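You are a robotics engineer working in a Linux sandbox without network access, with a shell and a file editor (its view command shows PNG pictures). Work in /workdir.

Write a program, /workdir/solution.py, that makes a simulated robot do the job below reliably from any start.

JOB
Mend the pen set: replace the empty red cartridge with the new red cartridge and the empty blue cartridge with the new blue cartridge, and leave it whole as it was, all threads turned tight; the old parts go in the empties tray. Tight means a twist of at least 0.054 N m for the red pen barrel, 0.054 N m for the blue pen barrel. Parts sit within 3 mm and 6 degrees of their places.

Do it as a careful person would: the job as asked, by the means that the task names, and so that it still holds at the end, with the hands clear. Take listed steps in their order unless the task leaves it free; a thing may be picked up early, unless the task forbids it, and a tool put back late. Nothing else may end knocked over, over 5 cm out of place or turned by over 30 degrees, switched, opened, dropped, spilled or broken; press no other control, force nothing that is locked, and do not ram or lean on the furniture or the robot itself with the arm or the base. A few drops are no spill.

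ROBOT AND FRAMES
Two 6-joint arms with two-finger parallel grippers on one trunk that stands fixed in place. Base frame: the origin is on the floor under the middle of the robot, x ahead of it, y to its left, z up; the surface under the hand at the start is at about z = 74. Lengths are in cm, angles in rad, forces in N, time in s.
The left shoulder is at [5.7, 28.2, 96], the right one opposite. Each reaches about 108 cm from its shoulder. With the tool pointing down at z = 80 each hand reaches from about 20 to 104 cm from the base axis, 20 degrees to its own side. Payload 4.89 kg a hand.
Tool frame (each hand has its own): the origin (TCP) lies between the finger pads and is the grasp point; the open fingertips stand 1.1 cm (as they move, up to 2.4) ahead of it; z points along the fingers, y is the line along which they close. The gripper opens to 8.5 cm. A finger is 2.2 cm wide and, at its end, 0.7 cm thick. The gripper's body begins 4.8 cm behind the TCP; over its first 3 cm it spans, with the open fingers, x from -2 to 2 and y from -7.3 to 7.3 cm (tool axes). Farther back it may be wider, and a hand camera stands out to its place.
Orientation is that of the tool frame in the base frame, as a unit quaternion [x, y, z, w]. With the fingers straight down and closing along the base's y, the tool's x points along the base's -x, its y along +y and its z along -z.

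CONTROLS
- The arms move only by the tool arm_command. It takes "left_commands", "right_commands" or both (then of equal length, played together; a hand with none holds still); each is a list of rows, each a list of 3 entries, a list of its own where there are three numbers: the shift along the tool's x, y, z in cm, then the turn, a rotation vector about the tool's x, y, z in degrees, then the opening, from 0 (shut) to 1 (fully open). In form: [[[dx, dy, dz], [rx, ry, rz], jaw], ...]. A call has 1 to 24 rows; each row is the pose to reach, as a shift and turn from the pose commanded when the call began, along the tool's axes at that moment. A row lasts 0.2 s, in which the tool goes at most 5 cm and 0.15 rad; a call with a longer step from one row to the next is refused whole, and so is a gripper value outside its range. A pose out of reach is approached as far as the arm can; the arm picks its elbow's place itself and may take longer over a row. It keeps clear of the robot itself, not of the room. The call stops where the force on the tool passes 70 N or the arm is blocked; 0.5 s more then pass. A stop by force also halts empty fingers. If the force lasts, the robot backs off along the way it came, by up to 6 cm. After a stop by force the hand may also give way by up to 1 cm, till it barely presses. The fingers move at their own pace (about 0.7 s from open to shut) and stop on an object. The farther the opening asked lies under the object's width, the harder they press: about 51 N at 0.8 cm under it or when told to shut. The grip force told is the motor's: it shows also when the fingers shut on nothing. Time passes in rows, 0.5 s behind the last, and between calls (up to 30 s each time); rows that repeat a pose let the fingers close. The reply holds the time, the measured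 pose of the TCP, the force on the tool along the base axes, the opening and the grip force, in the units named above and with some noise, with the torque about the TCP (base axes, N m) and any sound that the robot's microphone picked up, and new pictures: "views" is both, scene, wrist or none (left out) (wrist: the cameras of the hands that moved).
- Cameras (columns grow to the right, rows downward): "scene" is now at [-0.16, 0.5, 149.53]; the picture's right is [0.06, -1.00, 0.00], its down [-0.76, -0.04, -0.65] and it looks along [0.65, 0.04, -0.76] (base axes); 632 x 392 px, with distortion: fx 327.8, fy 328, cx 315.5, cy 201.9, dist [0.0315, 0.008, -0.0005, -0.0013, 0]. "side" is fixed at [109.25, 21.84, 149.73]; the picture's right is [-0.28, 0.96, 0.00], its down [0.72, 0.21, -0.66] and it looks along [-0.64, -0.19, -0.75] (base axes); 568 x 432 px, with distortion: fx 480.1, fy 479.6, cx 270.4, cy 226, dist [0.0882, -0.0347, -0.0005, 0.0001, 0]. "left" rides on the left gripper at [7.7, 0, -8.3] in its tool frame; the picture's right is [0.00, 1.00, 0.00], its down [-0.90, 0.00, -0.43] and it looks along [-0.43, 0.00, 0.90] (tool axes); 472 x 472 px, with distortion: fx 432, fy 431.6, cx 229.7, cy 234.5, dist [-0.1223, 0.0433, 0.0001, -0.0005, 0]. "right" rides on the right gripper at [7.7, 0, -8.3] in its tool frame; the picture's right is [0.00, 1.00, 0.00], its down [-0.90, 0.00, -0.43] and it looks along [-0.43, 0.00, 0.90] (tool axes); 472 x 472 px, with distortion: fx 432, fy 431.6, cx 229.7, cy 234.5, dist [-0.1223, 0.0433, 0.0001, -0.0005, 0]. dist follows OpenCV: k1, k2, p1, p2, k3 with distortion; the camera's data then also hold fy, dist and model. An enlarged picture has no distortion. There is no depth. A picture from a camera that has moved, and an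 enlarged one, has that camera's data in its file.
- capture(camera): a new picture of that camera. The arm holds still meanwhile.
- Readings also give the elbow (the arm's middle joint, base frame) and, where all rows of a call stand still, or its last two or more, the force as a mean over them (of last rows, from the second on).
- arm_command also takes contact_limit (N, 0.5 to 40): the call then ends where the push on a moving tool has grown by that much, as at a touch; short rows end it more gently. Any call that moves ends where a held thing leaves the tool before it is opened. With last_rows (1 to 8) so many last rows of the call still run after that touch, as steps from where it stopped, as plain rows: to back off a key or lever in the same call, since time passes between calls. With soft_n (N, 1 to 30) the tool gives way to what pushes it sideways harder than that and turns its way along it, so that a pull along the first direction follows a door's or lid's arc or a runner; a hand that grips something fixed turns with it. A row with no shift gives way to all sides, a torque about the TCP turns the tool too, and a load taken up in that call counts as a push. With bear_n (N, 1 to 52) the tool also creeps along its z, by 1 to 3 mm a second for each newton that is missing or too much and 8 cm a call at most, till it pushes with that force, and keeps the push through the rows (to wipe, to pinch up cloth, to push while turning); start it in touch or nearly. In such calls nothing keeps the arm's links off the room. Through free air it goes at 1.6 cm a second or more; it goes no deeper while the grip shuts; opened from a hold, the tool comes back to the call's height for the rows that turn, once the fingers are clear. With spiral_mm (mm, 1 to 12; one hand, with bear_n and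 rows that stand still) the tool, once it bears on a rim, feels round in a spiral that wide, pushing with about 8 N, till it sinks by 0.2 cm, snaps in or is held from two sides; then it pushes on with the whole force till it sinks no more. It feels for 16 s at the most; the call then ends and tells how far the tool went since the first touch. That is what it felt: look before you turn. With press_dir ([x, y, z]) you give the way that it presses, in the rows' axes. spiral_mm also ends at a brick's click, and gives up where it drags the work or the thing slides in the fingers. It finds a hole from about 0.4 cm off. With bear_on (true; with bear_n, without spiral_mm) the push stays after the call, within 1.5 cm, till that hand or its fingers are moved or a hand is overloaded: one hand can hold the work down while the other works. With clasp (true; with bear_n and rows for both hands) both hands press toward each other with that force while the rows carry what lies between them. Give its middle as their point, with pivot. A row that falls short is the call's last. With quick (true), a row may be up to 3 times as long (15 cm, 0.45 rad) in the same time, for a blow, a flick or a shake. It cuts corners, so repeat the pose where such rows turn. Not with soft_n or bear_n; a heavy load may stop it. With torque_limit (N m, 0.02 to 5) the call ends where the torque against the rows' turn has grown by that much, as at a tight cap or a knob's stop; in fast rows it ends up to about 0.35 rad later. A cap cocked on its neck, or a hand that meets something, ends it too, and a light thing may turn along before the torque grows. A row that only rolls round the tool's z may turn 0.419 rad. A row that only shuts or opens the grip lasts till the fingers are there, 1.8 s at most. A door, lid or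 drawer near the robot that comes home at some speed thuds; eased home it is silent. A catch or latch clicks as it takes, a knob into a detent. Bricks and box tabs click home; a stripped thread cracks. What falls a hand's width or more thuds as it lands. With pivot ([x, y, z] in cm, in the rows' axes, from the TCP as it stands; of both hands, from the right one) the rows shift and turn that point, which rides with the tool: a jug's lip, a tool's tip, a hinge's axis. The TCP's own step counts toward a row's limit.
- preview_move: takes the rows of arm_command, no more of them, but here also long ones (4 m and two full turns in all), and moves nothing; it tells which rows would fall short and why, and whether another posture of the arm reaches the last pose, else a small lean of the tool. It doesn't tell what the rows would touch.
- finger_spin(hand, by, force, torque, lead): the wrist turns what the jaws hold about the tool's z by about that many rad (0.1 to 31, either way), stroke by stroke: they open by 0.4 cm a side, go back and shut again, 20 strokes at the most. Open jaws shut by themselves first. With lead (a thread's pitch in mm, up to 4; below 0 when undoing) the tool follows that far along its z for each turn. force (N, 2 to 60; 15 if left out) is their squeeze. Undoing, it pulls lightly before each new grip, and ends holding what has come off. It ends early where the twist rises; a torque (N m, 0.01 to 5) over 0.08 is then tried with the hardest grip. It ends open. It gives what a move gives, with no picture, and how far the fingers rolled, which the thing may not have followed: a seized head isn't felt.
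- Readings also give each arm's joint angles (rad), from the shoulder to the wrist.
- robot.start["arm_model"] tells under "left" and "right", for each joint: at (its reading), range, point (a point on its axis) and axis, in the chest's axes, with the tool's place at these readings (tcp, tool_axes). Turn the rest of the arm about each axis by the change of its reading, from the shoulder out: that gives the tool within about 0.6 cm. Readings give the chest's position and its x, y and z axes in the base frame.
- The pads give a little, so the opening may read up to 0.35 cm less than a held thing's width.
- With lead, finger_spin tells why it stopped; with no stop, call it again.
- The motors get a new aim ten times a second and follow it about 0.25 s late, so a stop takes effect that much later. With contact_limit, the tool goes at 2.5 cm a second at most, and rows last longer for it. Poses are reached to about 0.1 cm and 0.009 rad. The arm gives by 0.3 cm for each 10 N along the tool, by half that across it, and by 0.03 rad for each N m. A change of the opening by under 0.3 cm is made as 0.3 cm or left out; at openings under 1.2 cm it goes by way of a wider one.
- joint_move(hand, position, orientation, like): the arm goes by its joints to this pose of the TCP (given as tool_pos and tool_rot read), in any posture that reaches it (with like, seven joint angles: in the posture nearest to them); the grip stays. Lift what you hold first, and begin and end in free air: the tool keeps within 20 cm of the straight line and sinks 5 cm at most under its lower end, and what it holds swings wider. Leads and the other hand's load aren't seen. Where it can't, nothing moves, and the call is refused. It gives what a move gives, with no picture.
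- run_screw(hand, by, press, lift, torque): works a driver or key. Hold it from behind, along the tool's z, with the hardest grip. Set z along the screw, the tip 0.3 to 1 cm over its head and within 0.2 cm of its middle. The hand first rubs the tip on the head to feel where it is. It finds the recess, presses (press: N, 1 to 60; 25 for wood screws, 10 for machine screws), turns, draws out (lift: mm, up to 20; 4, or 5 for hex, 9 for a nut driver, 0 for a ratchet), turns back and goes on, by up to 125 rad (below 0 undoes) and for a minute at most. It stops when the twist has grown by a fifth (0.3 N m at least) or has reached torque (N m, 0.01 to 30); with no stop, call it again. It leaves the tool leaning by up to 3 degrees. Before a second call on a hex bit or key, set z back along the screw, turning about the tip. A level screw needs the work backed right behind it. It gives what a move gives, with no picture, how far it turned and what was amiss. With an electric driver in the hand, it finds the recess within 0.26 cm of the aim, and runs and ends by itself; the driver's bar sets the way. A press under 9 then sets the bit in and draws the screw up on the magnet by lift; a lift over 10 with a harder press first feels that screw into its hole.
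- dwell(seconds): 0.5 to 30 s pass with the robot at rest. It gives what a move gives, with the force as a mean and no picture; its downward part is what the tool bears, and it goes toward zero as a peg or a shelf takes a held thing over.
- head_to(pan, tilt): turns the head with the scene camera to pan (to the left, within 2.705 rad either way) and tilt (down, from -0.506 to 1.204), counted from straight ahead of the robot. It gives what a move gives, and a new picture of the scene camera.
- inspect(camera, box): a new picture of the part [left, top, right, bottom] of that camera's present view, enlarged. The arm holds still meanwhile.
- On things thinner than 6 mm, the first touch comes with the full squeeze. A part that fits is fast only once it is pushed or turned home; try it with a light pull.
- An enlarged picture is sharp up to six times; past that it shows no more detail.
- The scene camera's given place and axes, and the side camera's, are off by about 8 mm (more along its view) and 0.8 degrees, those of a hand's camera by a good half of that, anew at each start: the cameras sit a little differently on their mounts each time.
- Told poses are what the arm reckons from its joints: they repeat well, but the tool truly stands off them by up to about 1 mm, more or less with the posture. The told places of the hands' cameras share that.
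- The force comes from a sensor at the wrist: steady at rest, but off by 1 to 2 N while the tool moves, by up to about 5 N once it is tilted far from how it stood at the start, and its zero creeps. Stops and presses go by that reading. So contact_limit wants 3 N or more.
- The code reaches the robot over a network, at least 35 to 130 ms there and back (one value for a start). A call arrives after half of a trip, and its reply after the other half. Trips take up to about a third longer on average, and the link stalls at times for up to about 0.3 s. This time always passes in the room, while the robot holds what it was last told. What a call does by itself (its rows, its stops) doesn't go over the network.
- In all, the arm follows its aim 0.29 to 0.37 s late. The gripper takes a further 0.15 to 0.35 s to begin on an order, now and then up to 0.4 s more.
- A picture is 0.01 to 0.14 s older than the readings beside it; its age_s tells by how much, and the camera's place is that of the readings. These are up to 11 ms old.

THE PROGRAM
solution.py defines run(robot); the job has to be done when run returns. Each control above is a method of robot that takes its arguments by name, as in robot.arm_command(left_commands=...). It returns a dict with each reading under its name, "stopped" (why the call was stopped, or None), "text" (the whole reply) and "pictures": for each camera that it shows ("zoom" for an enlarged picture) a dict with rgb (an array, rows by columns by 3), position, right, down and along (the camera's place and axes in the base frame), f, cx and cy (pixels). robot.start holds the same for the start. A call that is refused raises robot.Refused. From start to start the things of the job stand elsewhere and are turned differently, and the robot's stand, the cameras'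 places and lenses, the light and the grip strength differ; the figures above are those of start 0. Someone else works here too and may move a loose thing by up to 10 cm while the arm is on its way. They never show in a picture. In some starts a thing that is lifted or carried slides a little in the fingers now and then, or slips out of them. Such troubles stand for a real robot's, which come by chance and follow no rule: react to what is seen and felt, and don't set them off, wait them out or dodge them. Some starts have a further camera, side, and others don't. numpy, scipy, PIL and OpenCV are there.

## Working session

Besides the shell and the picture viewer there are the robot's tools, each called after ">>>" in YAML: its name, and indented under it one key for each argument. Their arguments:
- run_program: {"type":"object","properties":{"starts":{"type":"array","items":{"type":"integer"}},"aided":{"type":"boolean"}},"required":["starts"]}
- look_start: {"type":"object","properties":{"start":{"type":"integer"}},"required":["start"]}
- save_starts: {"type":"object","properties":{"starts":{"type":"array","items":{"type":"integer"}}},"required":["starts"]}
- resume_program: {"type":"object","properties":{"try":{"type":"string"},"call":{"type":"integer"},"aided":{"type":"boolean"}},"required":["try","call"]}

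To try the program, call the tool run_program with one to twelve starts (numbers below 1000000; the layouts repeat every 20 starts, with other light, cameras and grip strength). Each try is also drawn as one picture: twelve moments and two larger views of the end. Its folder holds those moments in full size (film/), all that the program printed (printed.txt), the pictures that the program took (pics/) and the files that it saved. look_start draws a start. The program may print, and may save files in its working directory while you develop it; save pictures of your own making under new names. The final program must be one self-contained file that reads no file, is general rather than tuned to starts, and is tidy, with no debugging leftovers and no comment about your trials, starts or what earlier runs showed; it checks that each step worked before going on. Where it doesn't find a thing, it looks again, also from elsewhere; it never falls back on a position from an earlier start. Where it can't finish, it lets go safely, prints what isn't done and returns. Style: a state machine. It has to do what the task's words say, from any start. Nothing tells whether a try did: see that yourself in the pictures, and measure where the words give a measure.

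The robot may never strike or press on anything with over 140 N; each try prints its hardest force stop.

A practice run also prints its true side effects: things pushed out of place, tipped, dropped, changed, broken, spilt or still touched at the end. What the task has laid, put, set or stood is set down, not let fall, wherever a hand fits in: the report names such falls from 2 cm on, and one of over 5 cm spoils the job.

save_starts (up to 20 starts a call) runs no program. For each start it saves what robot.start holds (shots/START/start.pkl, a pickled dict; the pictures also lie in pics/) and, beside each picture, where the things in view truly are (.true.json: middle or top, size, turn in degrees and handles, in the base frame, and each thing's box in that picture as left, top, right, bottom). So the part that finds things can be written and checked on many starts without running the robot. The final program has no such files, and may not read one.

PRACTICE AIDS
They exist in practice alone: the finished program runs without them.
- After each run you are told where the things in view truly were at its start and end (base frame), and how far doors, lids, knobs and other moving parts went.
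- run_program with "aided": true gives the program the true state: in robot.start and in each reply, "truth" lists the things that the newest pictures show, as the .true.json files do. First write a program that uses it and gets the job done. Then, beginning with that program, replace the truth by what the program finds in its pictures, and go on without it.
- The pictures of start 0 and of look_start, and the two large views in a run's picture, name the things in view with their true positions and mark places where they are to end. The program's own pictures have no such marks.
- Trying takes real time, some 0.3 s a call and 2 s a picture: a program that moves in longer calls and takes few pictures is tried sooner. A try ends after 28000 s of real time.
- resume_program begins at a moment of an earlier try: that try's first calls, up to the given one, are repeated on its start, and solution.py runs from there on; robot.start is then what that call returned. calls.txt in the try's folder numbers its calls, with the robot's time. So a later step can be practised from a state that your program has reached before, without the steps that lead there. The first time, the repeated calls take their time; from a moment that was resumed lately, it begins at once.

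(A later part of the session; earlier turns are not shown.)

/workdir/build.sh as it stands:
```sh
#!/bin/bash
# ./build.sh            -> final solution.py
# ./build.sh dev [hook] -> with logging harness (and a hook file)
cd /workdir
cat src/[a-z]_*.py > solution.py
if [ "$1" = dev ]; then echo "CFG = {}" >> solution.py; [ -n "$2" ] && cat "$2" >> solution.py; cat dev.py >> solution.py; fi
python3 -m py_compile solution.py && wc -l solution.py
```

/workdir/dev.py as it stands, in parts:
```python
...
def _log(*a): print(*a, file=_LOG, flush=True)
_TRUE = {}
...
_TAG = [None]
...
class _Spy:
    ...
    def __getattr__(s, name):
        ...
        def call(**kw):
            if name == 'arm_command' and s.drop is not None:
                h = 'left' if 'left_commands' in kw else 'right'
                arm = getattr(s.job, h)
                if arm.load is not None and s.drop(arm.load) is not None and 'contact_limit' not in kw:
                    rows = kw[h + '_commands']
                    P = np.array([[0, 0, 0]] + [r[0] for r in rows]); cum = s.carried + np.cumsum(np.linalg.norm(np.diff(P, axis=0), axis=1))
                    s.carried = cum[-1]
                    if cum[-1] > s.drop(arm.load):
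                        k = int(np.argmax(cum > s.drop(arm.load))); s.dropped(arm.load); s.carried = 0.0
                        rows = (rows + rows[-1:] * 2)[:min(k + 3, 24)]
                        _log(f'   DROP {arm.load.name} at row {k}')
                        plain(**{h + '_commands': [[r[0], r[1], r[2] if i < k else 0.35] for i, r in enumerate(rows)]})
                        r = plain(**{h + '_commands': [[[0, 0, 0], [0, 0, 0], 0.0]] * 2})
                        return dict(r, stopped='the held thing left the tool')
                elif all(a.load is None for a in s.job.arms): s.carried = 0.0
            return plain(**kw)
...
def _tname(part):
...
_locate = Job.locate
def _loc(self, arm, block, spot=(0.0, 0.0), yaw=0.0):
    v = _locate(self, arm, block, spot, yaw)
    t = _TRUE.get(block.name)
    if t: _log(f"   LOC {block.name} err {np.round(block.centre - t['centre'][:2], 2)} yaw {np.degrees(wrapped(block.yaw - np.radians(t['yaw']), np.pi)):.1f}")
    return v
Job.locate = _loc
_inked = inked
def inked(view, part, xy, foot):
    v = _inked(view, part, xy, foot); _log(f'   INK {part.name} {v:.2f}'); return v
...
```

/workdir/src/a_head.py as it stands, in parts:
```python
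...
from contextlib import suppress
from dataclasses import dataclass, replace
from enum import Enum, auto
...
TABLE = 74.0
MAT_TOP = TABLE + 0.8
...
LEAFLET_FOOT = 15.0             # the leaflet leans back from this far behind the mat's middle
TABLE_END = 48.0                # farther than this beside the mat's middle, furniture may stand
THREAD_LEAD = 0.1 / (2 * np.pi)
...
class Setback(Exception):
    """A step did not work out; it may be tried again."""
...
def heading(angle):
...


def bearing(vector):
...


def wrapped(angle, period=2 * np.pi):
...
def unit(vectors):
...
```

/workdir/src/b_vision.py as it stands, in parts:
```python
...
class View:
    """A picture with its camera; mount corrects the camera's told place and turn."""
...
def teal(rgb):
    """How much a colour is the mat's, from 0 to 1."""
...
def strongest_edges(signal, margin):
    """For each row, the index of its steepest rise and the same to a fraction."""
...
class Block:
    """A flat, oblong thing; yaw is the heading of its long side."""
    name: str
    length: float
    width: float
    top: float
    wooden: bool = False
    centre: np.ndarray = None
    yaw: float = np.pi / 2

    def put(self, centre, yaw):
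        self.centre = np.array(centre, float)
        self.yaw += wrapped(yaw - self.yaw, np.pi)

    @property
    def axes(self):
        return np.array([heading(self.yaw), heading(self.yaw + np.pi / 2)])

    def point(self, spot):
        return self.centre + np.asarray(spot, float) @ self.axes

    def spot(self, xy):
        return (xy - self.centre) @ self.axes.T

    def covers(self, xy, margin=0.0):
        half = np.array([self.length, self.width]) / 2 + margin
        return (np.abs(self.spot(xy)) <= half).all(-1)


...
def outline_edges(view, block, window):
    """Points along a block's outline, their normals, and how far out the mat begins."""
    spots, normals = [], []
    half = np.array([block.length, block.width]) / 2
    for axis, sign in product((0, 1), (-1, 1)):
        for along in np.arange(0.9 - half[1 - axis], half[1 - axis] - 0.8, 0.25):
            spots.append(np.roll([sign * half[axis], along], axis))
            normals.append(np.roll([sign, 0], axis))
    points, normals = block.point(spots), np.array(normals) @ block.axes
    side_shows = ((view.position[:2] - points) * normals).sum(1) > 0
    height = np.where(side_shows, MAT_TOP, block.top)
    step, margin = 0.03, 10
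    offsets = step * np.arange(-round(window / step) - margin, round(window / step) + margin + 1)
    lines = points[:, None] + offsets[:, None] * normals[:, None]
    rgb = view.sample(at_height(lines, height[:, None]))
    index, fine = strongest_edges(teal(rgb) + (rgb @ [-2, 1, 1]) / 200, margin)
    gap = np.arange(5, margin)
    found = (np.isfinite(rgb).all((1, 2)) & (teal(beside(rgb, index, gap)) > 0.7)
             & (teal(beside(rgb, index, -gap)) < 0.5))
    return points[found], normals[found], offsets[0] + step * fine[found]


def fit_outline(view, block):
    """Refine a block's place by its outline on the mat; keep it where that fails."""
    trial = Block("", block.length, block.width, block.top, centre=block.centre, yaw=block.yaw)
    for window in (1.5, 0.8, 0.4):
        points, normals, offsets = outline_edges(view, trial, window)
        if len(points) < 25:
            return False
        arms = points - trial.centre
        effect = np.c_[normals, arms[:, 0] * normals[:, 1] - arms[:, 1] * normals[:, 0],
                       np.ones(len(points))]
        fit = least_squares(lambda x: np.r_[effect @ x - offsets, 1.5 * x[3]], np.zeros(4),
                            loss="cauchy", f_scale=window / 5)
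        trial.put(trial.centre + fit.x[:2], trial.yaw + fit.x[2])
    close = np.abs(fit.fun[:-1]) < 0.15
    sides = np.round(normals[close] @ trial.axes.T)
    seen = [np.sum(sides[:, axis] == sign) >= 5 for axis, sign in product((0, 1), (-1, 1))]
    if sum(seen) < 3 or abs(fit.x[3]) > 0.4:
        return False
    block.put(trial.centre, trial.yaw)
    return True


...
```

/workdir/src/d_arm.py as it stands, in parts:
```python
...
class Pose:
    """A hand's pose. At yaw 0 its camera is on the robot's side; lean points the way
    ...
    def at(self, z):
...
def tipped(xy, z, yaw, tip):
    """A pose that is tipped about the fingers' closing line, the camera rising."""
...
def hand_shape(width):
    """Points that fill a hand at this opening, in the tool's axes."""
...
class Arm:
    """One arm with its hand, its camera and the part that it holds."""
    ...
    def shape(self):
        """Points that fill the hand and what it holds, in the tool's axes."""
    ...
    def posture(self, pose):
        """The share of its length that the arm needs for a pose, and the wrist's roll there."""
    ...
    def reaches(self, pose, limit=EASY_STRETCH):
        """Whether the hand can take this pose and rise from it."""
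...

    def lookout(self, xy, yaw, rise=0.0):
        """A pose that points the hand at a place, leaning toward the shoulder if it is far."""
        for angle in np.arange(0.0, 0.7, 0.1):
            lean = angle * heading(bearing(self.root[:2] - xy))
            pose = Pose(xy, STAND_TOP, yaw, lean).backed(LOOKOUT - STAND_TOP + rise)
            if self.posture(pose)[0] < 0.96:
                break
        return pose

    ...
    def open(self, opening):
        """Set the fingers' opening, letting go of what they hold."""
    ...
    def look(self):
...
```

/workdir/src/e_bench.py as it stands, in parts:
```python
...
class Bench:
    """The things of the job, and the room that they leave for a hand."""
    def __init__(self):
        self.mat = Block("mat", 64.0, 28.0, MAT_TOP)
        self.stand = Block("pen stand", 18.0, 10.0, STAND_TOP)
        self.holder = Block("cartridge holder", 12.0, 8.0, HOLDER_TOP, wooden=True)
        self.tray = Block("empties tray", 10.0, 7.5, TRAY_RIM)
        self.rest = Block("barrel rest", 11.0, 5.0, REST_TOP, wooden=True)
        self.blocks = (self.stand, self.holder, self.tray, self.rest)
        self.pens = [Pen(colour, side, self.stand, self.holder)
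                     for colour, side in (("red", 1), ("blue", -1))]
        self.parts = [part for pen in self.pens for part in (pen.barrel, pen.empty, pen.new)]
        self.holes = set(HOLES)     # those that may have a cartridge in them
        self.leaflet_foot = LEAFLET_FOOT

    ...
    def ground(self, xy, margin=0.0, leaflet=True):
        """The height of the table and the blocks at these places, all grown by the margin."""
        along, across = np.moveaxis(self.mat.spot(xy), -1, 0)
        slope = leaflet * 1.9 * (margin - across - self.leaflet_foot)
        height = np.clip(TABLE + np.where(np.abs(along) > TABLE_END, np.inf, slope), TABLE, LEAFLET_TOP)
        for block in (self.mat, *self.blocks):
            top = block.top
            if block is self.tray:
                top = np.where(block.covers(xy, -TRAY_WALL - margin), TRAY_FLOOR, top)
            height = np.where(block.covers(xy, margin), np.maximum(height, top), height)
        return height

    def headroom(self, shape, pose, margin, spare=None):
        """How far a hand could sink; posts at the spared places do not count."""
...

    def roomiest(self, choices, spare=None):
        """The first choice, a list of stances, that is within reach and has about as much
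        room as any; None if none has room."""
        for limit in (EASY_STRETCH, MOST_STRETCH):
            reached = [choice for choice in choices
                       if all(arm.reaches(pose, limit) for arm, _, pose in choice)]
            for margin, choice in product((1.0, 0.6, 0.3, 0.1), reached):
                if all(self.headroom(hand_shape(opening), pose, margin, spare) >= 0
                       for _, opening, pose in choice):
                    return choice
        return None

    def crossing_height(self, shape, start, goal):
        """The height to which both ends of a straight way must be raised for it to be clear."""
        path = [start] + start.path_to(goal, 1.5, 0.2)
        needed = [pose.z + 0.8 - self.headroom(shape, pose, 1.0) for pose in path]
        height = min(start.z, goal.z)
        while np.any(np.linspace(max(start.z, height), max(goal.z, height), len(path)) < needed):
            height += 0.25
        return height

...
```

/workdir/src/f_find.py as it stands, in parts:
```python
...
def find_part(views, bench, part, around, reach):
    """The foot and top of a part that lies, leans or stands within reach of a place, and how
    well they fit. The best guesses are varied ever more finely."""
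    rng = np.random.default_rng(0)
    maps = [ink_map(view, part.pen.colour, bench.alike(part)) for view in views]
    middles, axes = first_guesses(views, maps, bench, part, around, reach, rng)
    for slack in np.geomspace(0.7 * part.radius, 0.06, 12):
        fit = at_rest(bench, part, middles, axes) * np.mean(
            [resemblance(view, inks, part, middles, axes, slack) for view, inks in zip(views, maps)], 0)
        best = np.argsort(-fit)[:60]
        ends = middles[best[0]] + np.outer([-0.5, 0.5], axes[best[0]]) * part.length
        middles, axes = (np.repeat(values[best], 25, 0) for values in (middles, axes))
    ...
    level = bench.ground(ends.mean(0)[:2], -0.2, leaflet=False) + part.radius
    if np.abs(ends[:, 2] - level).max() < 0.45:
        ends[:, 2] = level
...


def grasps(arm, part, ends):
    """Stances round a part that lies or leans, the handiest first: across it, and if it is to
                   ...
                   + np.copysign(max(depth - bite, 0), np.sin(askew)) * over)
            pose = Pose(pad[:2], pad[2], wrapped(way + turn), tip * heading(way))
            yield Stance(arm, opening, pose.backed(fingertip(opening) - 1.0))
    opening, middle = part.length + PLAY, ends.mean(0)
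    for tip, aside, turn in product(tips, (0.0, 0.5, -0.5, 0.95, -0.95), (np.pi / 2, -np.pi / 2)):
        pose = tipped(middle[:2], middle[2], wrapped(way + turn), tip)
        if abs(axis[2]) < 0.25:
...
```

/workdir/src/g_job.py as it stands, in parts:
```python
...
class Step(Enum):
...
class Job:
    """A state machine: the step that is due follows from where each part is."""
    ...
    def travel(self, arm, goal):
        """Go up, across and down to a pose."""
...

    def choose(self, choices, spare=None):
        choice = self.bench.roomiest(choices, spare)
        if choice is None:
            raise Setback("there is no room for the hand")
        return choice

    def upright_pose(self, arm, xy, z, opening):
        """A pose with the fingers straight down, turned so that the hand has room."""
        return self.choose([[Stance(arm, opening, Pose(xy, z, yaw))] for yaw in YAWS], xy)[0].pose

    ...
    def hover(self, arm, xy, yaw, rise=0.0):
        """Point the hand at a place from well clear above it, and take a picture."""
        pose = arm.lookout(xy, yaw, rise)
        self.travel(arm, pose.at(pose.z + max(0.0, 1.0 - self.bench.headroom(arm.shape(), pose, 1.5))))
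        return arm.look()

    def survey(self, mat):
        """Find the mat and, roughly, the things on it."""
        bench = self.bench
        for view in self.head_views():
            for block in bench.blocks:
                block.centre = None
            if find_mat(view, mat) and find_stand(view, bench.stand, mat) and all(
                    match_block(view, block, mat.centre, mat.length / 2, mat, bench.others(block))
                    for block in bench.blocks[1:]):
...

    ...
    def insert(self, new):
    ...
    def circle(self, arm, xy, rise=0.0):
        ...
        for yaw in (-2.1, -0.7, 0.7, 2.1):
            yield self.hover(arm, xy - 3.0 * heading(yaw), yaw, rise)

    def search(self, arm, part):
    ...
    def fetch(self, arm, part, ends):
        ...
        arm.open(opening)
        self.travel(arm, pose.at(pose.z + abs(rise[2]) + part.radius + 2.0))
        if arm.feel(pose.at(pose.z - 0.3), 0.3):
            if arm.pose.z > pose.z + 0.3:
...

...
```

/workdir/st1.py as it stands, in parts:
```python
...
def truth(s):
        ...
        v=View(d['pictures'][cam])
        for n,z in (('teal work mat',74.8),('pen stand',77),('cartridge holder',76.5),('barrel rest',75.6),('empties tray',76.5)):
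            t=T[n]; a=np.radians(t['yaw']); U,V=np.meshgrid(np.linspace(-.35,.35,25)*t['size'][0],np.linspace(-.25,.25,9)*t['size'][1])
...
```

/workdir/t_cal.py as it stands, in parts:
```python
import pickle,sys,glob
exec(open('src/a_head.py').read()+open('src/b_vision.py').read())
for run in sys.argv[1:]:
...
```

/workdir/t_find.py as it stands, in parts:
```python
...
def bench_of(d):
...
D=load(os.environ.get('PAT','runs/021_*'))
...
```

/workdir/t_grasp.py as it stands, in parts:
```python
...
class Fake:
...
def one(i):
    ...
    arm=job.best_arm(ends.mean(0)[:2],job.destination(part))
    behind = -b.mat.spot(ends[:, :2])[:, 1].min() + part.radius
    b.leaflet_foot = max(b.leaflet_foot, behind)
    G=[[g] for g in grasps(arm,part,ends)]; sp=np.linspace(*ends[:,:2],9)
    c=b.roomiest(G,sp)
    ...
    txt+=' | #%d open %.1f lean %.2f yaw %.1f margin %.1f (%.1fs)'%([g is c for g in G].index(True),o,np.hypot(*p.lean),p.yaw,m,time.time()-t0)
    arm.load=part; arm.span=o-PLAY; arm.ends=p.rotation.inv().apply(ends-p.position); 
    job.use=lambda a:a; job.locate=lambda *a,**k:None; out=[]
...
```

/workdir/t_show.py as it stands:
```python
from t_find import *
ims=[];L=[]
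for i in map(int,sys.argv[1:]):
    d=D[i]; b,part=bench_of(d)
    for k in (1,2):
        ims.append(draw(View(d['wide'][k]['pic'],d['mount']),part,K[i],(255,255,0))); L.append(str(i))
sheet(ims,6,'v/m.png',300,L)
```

```bash
cd /workdir && python3 - <<'EOF'
def sub(path, old, new):
    s=open(path).read(); assert s.count(old)==1, (path, old, s.count(old)); open(path,'w').write(s.replace(old,new))
def between(path, a, b, new):
    s=open(path).read(); i=s.index(a); j=s.index(b,i) if b else len(s); open(path,'w').write(s[:i]+new+s[j:])
B='src/b_vision.py'
sub(B,'''    wooden: bool = False
''','''    wooden: bool = False
    on_mat: bool = True
''')
sub(B,'''    """Points along a block's outline, their normals, and how far out the mat begins."""''','''    """Points along a block's outline, their normals, and how far out the teal begins or ends."""''')
sub(B,"    height = np.where(side_shows, MAT_TOP, block.top)\n","    floor, outward = (MAT_TOP, 1) if block.on_mat else (TABLE, -1)\n    height = np.where(side_shows, floor, block.top)\n")
sub(B,'''    index, fine = strongest_edges(teal(rgb) + (rgb @ [-2, 1, 1]) / 200, margin)
    gap = np.arange(5, margin)
''','''    index, fine = strongest_edges(outward * (teal(rgb) + (rgb @ [-2, 1, 1]) / 200), margin)
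    gap = outward * np.arange(5, margin)
''')
sub(B,'''    """Refine a block's place by its outline on the mat; keep it where that fails."""
    trial = Block("", block.length, block.width, block.top, centre=block.centre, yaw=block.yaw)
''','''    """Refine a block's place by three of its sides, or the mat's by one; keep it where that fails."""
    trial = replace(block)
''')
sub(B,"np.r_[effect @ x - offsets, 1.5 * x[3]], np.zeros(4),","np.r_[effect @ x - offsets, x * (0.02, 0.02, 0.5, 1.5)], np.zeros(4),")
sub(B,"np.abs(fit.fun[:-1]) < 0.15","np.abs(fit.fun[:-4]) < 0.15")
sub(B,"    if sum(seen) < 3 or abs(fit.x[3]) > 0.4:","    if sum(seen) < (3 if block.on_mat else 1) or abs(fit.x[3]) > 0.4:")
sub('src/e_bench.py','Block("mat", 64.0, 28.0, MAT_TOP)','Block("mat", 64.0, 28.0, MAT_TOP, on_mat=False)')
G='src/g_job.py'
sub(G,'''        pose = arm.lookout(xy, yaw, rise)
        self.travel(arm, pose.at(pose.z + max(0.0, 1.0 - self.bench.headroom(arm.shape(), pose, 1.5))))
        return arm.look()
''','''        self.travel(arm, self.bench.raised(arm.shape(), arm.lookout(xy, yaw, rise), 1.5))
        return arm.look()
''')
sub('src/e_bench.py','''    def roomiest(self''','''    def raised(self, shape, pose, margin):
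        """The pose, raised as far as it takes for a hand to be clear."""
        return pose.at(pose.z + max(0.0, 1.0 - self.headroom(shape, pose, margin)))

    def widened(self, part, ends):
        """The bench with the leaflet set back as far as a part that lies before it shows."""
        depths = -self.mat.spot(ends[:, :2])[:, 1] - (ends[:, 2] - TABLE) / LEAFLET_SLOPE
        bench = copy(self)
        bench.leaflet_foot = max(LEAFLET_FOOT, depths.max() + part.radius + 1.2)
        return bench

    def roomiest(self''')
sub('src/e_bench.py',"leaflet * 1.9 *","leaflet * LEAFLET_SLOPE *")
sub('src/a_head.py',"TABLE_END = 48.0 ","LEAFLET_SLOPE = 1.9\nTABLE_END = 48.0 ")
sub('src/a_head.py',"from dataclasses import","from copy import copy\nfrom dataclasses import")
sub(G,'''            yield self.hover(arm, xy - 3.0 * heading(yaw), yaw, rise)
''','''            view = self.hover(arm, xy - 3.0 * heading(yaw), yaw, rise)
            fit_outline(view, self.bench.mat)
            yield view
''')
sub(G,'''        bench = self.bench
        behind = -bench.mat.spot(ends[:, :2])[:, 1].min() + part.radius
        bench.leaflet_foot = max(bench.leaflet_foot, behind)
        _, opening, pose = self.choose([[stance] for stance in grasps(arm, part, ends)],
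                                       np.linspace(*ends[:, :2], 9))[0]
''','''        _, opening, pose = self.bench.widened(part, ends).choose(
            [[stance] for stance in grasps(arm, part, ends)], np.linspace(*ends[:, :2], 9))[0]
''')
sub(G,"        self.travel(arm, pose.at(pose.z + abs(rise[2]) + part.radius + 2.0))\n","        above = pose.at(pose.z + abs(rise[2]) + part.radius + 2.0)\n        self.travel(arm, self.bench.raised(arm.shape(), above, 0.5))\n")
between(G,"    def choose(","    def upright_pose(","")
s=open(G).read().replace("self.choose(","self.bench.choose("); open(G,'w').write(s)
sub('src/e_bench.py','''    def crossing_height(''','''    def choose(self, choices, spare=None):
        choice = self.roomiest(choices, spare)
        if choice is None:
            raise Setback("there is no room for the hand")
        return choice

    def crossing_height(''')
s=open('t_grasp.py').read()
s=s.replace('''    behind = -b.mat.spot(ends[:, :2])[:, 1].min() + part.radius
    b.leaflet_foot = max(b.leaflet_foot, behind)
''','''    for p in d['wide'][:4]: fit_outline(View(p['pic'],d['mount']),b.mat)
    b0=b; b=b.widened(part,ends)
''').replace("    arm.load=part;","    b=b0; arm.load=part;")
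open('t_grasp.py','w').write(s)
EOF
./build.sh; cat > t_mat.py <<'EOF'
from t_find import *
from st1 import truth
E=[]
for i,d in enumerate(D):
    b,_=bench_of(d); T=truth(int(d['run'].split('start')[1])%20); t=T['teal work mat']
    m=Block('',64,28,0); m.put(t['centre'][:2],np.radians(t['yaw']))
    ok=[fit_outline(View(p['pic'],d['mount']),b.mat) for p in d['wide'][:4]]
    s=m.spot(d['truth']['centre'][:2]) if d['truth'] else (0,0)
    E.append([i,sum(ok),m.spot(b.mat.point((s[0],-14)))[1]+14,m.spot(b.mat.centre)[0],np.degrees(wrapped(b.mat.yaw-m.yaw,np.pi))])
E=np.array(E); print(np.percentile(E[:,1:],[0,5,50,95,100],axis=0).round(2)); print(E[[3,14,39,49]].round(2))
EOF
OMP_NUM_THREADS=1 python3 t_mat.py;  OMP_NUM_THREADS=1 python3 t_grasp.py 3 14 39 49 27
```

```text
1502 solution.py
[[ 4.   -0.36 -0.26 -1.16]
 [ 4.   -0.25 -0.24 -0.81]
 [ 4.   -0.07 -0.02 -0.22]
 [ 4.    0.15  0.16  0.37]
 [ 4.    0.29  0.55  0.83]]
[[ 3.    4.   -0.06 -0.23 -0.06]
 [14.    4.   -0.15  0.   -0.22]
 [39.    4.    0.1   0.16 -0.45]
 [49.    4.   -0.22  0.11 -0.54]]
 3 10   blue barre slope  81 z 75.3 on table    spot [ 22. -15.] | #4 open 2.5 lean 0.80 yaw -2.3 margin 1.0 (0.3s) put [ 8. 11.] lean 0.61 up 1.00 (0.1s)
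14 13   red barrel slope  96 z 75.0 on table    spot [ 21. -16.] | #34 open 2.5 lean 0.00 yaw 1.0 margin 1.0 (0.3s) put [-5. 10.] lean 0.11 up -0.00 (0.1s)
27 19   red barrel slope  90 z 75.6 on mat      spot [14.  1.] NO GRASP
39 3    blue barre slope  97 z 74.7 on table    spot [ -7. -15.] NO GRASP
49 5    red barrel slope 148 z 77.3 on table    spot [ 21. -18.] | #17 open 2.5 lean 0.80 yaw -0.2 margin 1.0 (0.3s) put [6. 7.] lean 0.22 up 0.00 (0.1s)
```

```bash
cd /workdir && python3 - <<'EOF'
for f in ('src/f_find.py','t_grasp.py'):
    s=open(f).read()
    s=s.replace("if np.abs(ends[:, 2] - level).max() < 0.45:","if abs(ends[:, 2].mean() - level) < 0.3 and np.ptp(ends[:, 2]) < 1.0:"); open(f,'w').write(s)
EOF
./build.sh; OMP_NUM_THREADS=1 python3 t_grasp.py 39 27; cat > /tmp/x.py <<'EOF'
import sys; sys.path.insert(0,'/workdir')
from t_grasp import *
for i in (39,27):
    d=D[i]; b,part=bench_of(d); job=Job(Fake(int(d['run'].split('start')[1])))
    for p in d['wide'][:4]:
        for k in (b.mat,)+b.blocks: fit_outline(View(p['pic'],d['mount']),k)
    e=K[i].copy(); print(e, b.mat.spot(e[:,:2]), d['truth']); e[:,2]=b.ground(e.mean(0)[:2],-.2,False)+.775; b=b.widened(part,e); print(b.leaflet_foot)
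    R=sorted([(b.headroom(hand_shape(o),p,0.1,np.linspace(*e[:,:2],9)),k,o,np.round(p.lean,2),a.reaches(p)) for k,(a,o,p) in enumerate(grasps(job.left,part,e))],key=lambda r:-r[0])
    for r in R[:5]: print(r)
EOF
python3 /tmp/x.py
```

```text
1502 solution.py
27 19   red barrel slope  90 z 75.6 on mat      spot [14.  1.] NO GRASP
39 3    blue barre slope  90 z 74.8 on table    spot [ -7. -15.] NO GRASP
[[89.19711742  4.27587699 75.17259777]
 [88.9840725  -2.91734172 74.29241805]] [[ -3.75623022 -16.26826417]
 [-10.95090526 -16.11194858]] {'name': 'blue pen barrel', 'centre': [89.2, 0.9, 74.8], 'size': [1.6, 1.5, 7.2], 'yaw': 173.0, 'tilt': 92, 'foot_top_z': [73.6, 75.9]}
17.835369437112387
(np.float64(0.38750000000000284), 240, 8.25, array([ 0., -0.]), np.False_)
(np.float64(0.38750000000000284), 242, 8.25, array([ 0., -0.]), np.False_)
(np.float64(0.3616573354972701), 277, 8.25, array([-0.5 ,  0.01]), np.False_)
(np.float64(0.1472814341049542), 273, 8.25, array([-0.5 ,  0.01]), np.False_)
(np.float64(0.1274020814071548), 251, 8.25, array([-0.25,  0.01]), np.False_)
[[76.38977393  4.10433717 75.75575611]
 [69.698137    1.31865776 75.59927801]] [[15.20953825 -2.79081296]
 [12.31295336  3.85356891]] {'name': 'red pen barrel', 'centre': [73.0, 2.7, 75.6], 'size': [1.6, 1.5, 7.2], 'yaw': 113.0, 'tilt': 90, 'foot_top_z': [74.6, 76.5]}
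15.0
(np.float64(-0.4124999999999943), 242, 8.25, array([ 0., -0.]), np.True_)
(np.float64(-0.4124999999999943), 245, 8.25, array([-0.,  0.]), np.True_)
(np.float64(-0.4124999999999943), 246, 8.25, array([ 0., -0.]), np.True_)
(np.float64(-0.4124999999999943), 249, 8.25, array([-0.,  0.]), np.True_)
(np.float64(-0.4369770735231526), 276, 8.25, array([ 0.19, -0.46]), np.True_)
```

```bash
cd /workdir && python3 - <<'EOF'
def sub(path, old, new):
    s=open(path).read(); assert s.count(old)==1, (path, old, s.count(old)); open(path,'w').write(s.replace(old,new))
sub('src/d_arm.py','''    def lookout(self''','''    def unwound(self, pose):
        """The same pose, with the yaw that keeps the wrist's roll within half a turn."""
        roll = self.posture(pose)[1]
        return replace(pose, yaw=pose.yaw - roll + wrapped(roll))

    def lookout(self''')
F='src/f_find.py'
sub(F,'''            pose = Pose(pad[:2], pad[2], wrapped(way + turn), tip * heading(way))
''','''            pose = arm.unwound(Pose(pad[:2], pad[2], way + turn, tip * heading(way)))
''')
sub(F,"pose = tipped(middle[:2], middle[2], wrapped(way + turn), tip)","pose = arm.unwound(tipped(middle[:2], middle[2], way + turn, tip))")
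sub('dev.py','''_inked = inked
''','''_find = find_part
def find_part(views, bench, part, around, reach):
    t0 = _time.time(); e, s = _find(views, bench, part, around, reach); t = _TRUE.get(_tname(part))
    _log(f"   FIND {part.name} reach {reach} fit {s:.2f} mid {np.round(e.mean(0), 2)} slope {np.degrees(np.arccos(unit(e[1] - e[0])[2])):.0f} way {np.degrees(bearing(e[1] - e[0])):.0f} ({_time.time() - t0:.0f}s) TRUE {t and (t['centre'], t['tilt'], t['when'])}")
    return e, s
_search = Job.search
def _srch(self, arm, part):
    _TAG[0] = f'{part.name}#{self.tries[Step.RECOVER, part]}'
    try: return _search(self, arm, part)
    finally: _TAG[0] = None
Job.search = _srch
_choose = Bench.choose
def _ch(self, choices, spare=None):
    c = _choose(self, choices, spare); s = c[0]
    if np.hypot(*s.pose.lean) > 0 or len(choices) > 30: _log(f"   CHOICE {[k is c for k in choices].index(True)}/{len(choices)} open {s.opening:.1f} at {np.round(s.pose.position, 1)} yaw {s.pose.yaw:.2f} lean {np.round(s.pose.lean, 2)}")
    return c
Bench.choose = _ch
_inked = inked
''')
sub('dev.py',"def _loc(self, arm, block, spot=(0.0, 0.0), yaw=0.0):","def _loc(self, arm, block, spot=np.zeros(2), yaw=0.0):")
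sub('dev.py',"                        rows = (rows + rows[-1:] * 2)[:min(k + 3, 24)]\n","                        rows = (rows + rows[-1:] * 2)[:min(k + 3, 24)]; wide = min(1.0, max(0.3, (arm.span + 1.0) / 8.5))\n")
sub('dev.py',"r[2] if i < k else 0.35]","r[2] if i < k else wide]")
EOF
cat > h_slips.py <<'EOF'
def hook(job, spy):
    rng = np.random.default_rng(int(1000 * abs(spy.start['right_tool_pos'][0]) + 77 * abs(spy.start['left_tool_pos'][1])) + CFG.get('seed', 0))
    plan, now, count = {}, {}, Counter()
    carries = [(p, k) for pen in job.bench.pens for p, k in ((pen.barrel, 1), (pen.barrel, 2), (pen.empty, 1), (pen.new, 1), (pen.new, 1))]
    for i in rng.choice(len(carries), CFG.get('drops', 3), replace=False):
        p, k = carries[i]; plan[p.name, k] = rng.uniform(1.0, 22 if 'empty' in p.name else 36)
    _log('PLAN', plan)
    hold = Arm.hold
    def _hold(self, part, ends=None):
        hold(self, part, ends); spy.carried = 0.0
        if not job.tries[Step.RECOVER, part] > count[part, 'r']: count[part] += 1; now[part] = plan.get((part.name, count[part]))
        else: now[part] = None
        count[part, 'r'] = job.tries[Step.RECOVER, part]
    Arm.hold = _hold
    spy.drop = lambda part: now.get(part)
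    spy.dropped = lambda part: now.pop(part)
EOF
./build.sh dev h_slips.py; OMP_NUM_THREADS=1 python3 t_grasp.py 39 3 14 48 2>&1 | tail -5
```

```text
1628 solution.py
 3 10   blue barre slope  81 z 75.3 on table    spot [ 22. -15.] | #4 open 2.5 lean 0.80 yaw -2.3 margin 1.0 (0.3s) put [ 8. 11.] lean 0.61 up 1.00 (0.1s)
14 13   red barrel slope  90 z 74.8 on table    spot [ 21. -16.] | #94 open 2.5 lean 0.50 yaw 1.0 margin 0.6 (0.6s) put [-6.  9.] lean 0.50 up -0.00 (0.1s)
39 3    blue barre slope  90 z 74.8 on table    spot [ -7. -15.] | #251 open 8.2 lean 0.25 yaw -3.2 margin 0.3 (0.5s) put [12.  5.] lean 0.00 up 0.00 (0.1s)
48 5    new red ca slope  90 z 77.4 on en stand spot [-6. -4.] | #277 open 4.8 lean 0.50 yaw -0.7 margin 0.6 (0.7s) put [-0. 10.] lean 0.00 up 0.00 (0.1s)
```

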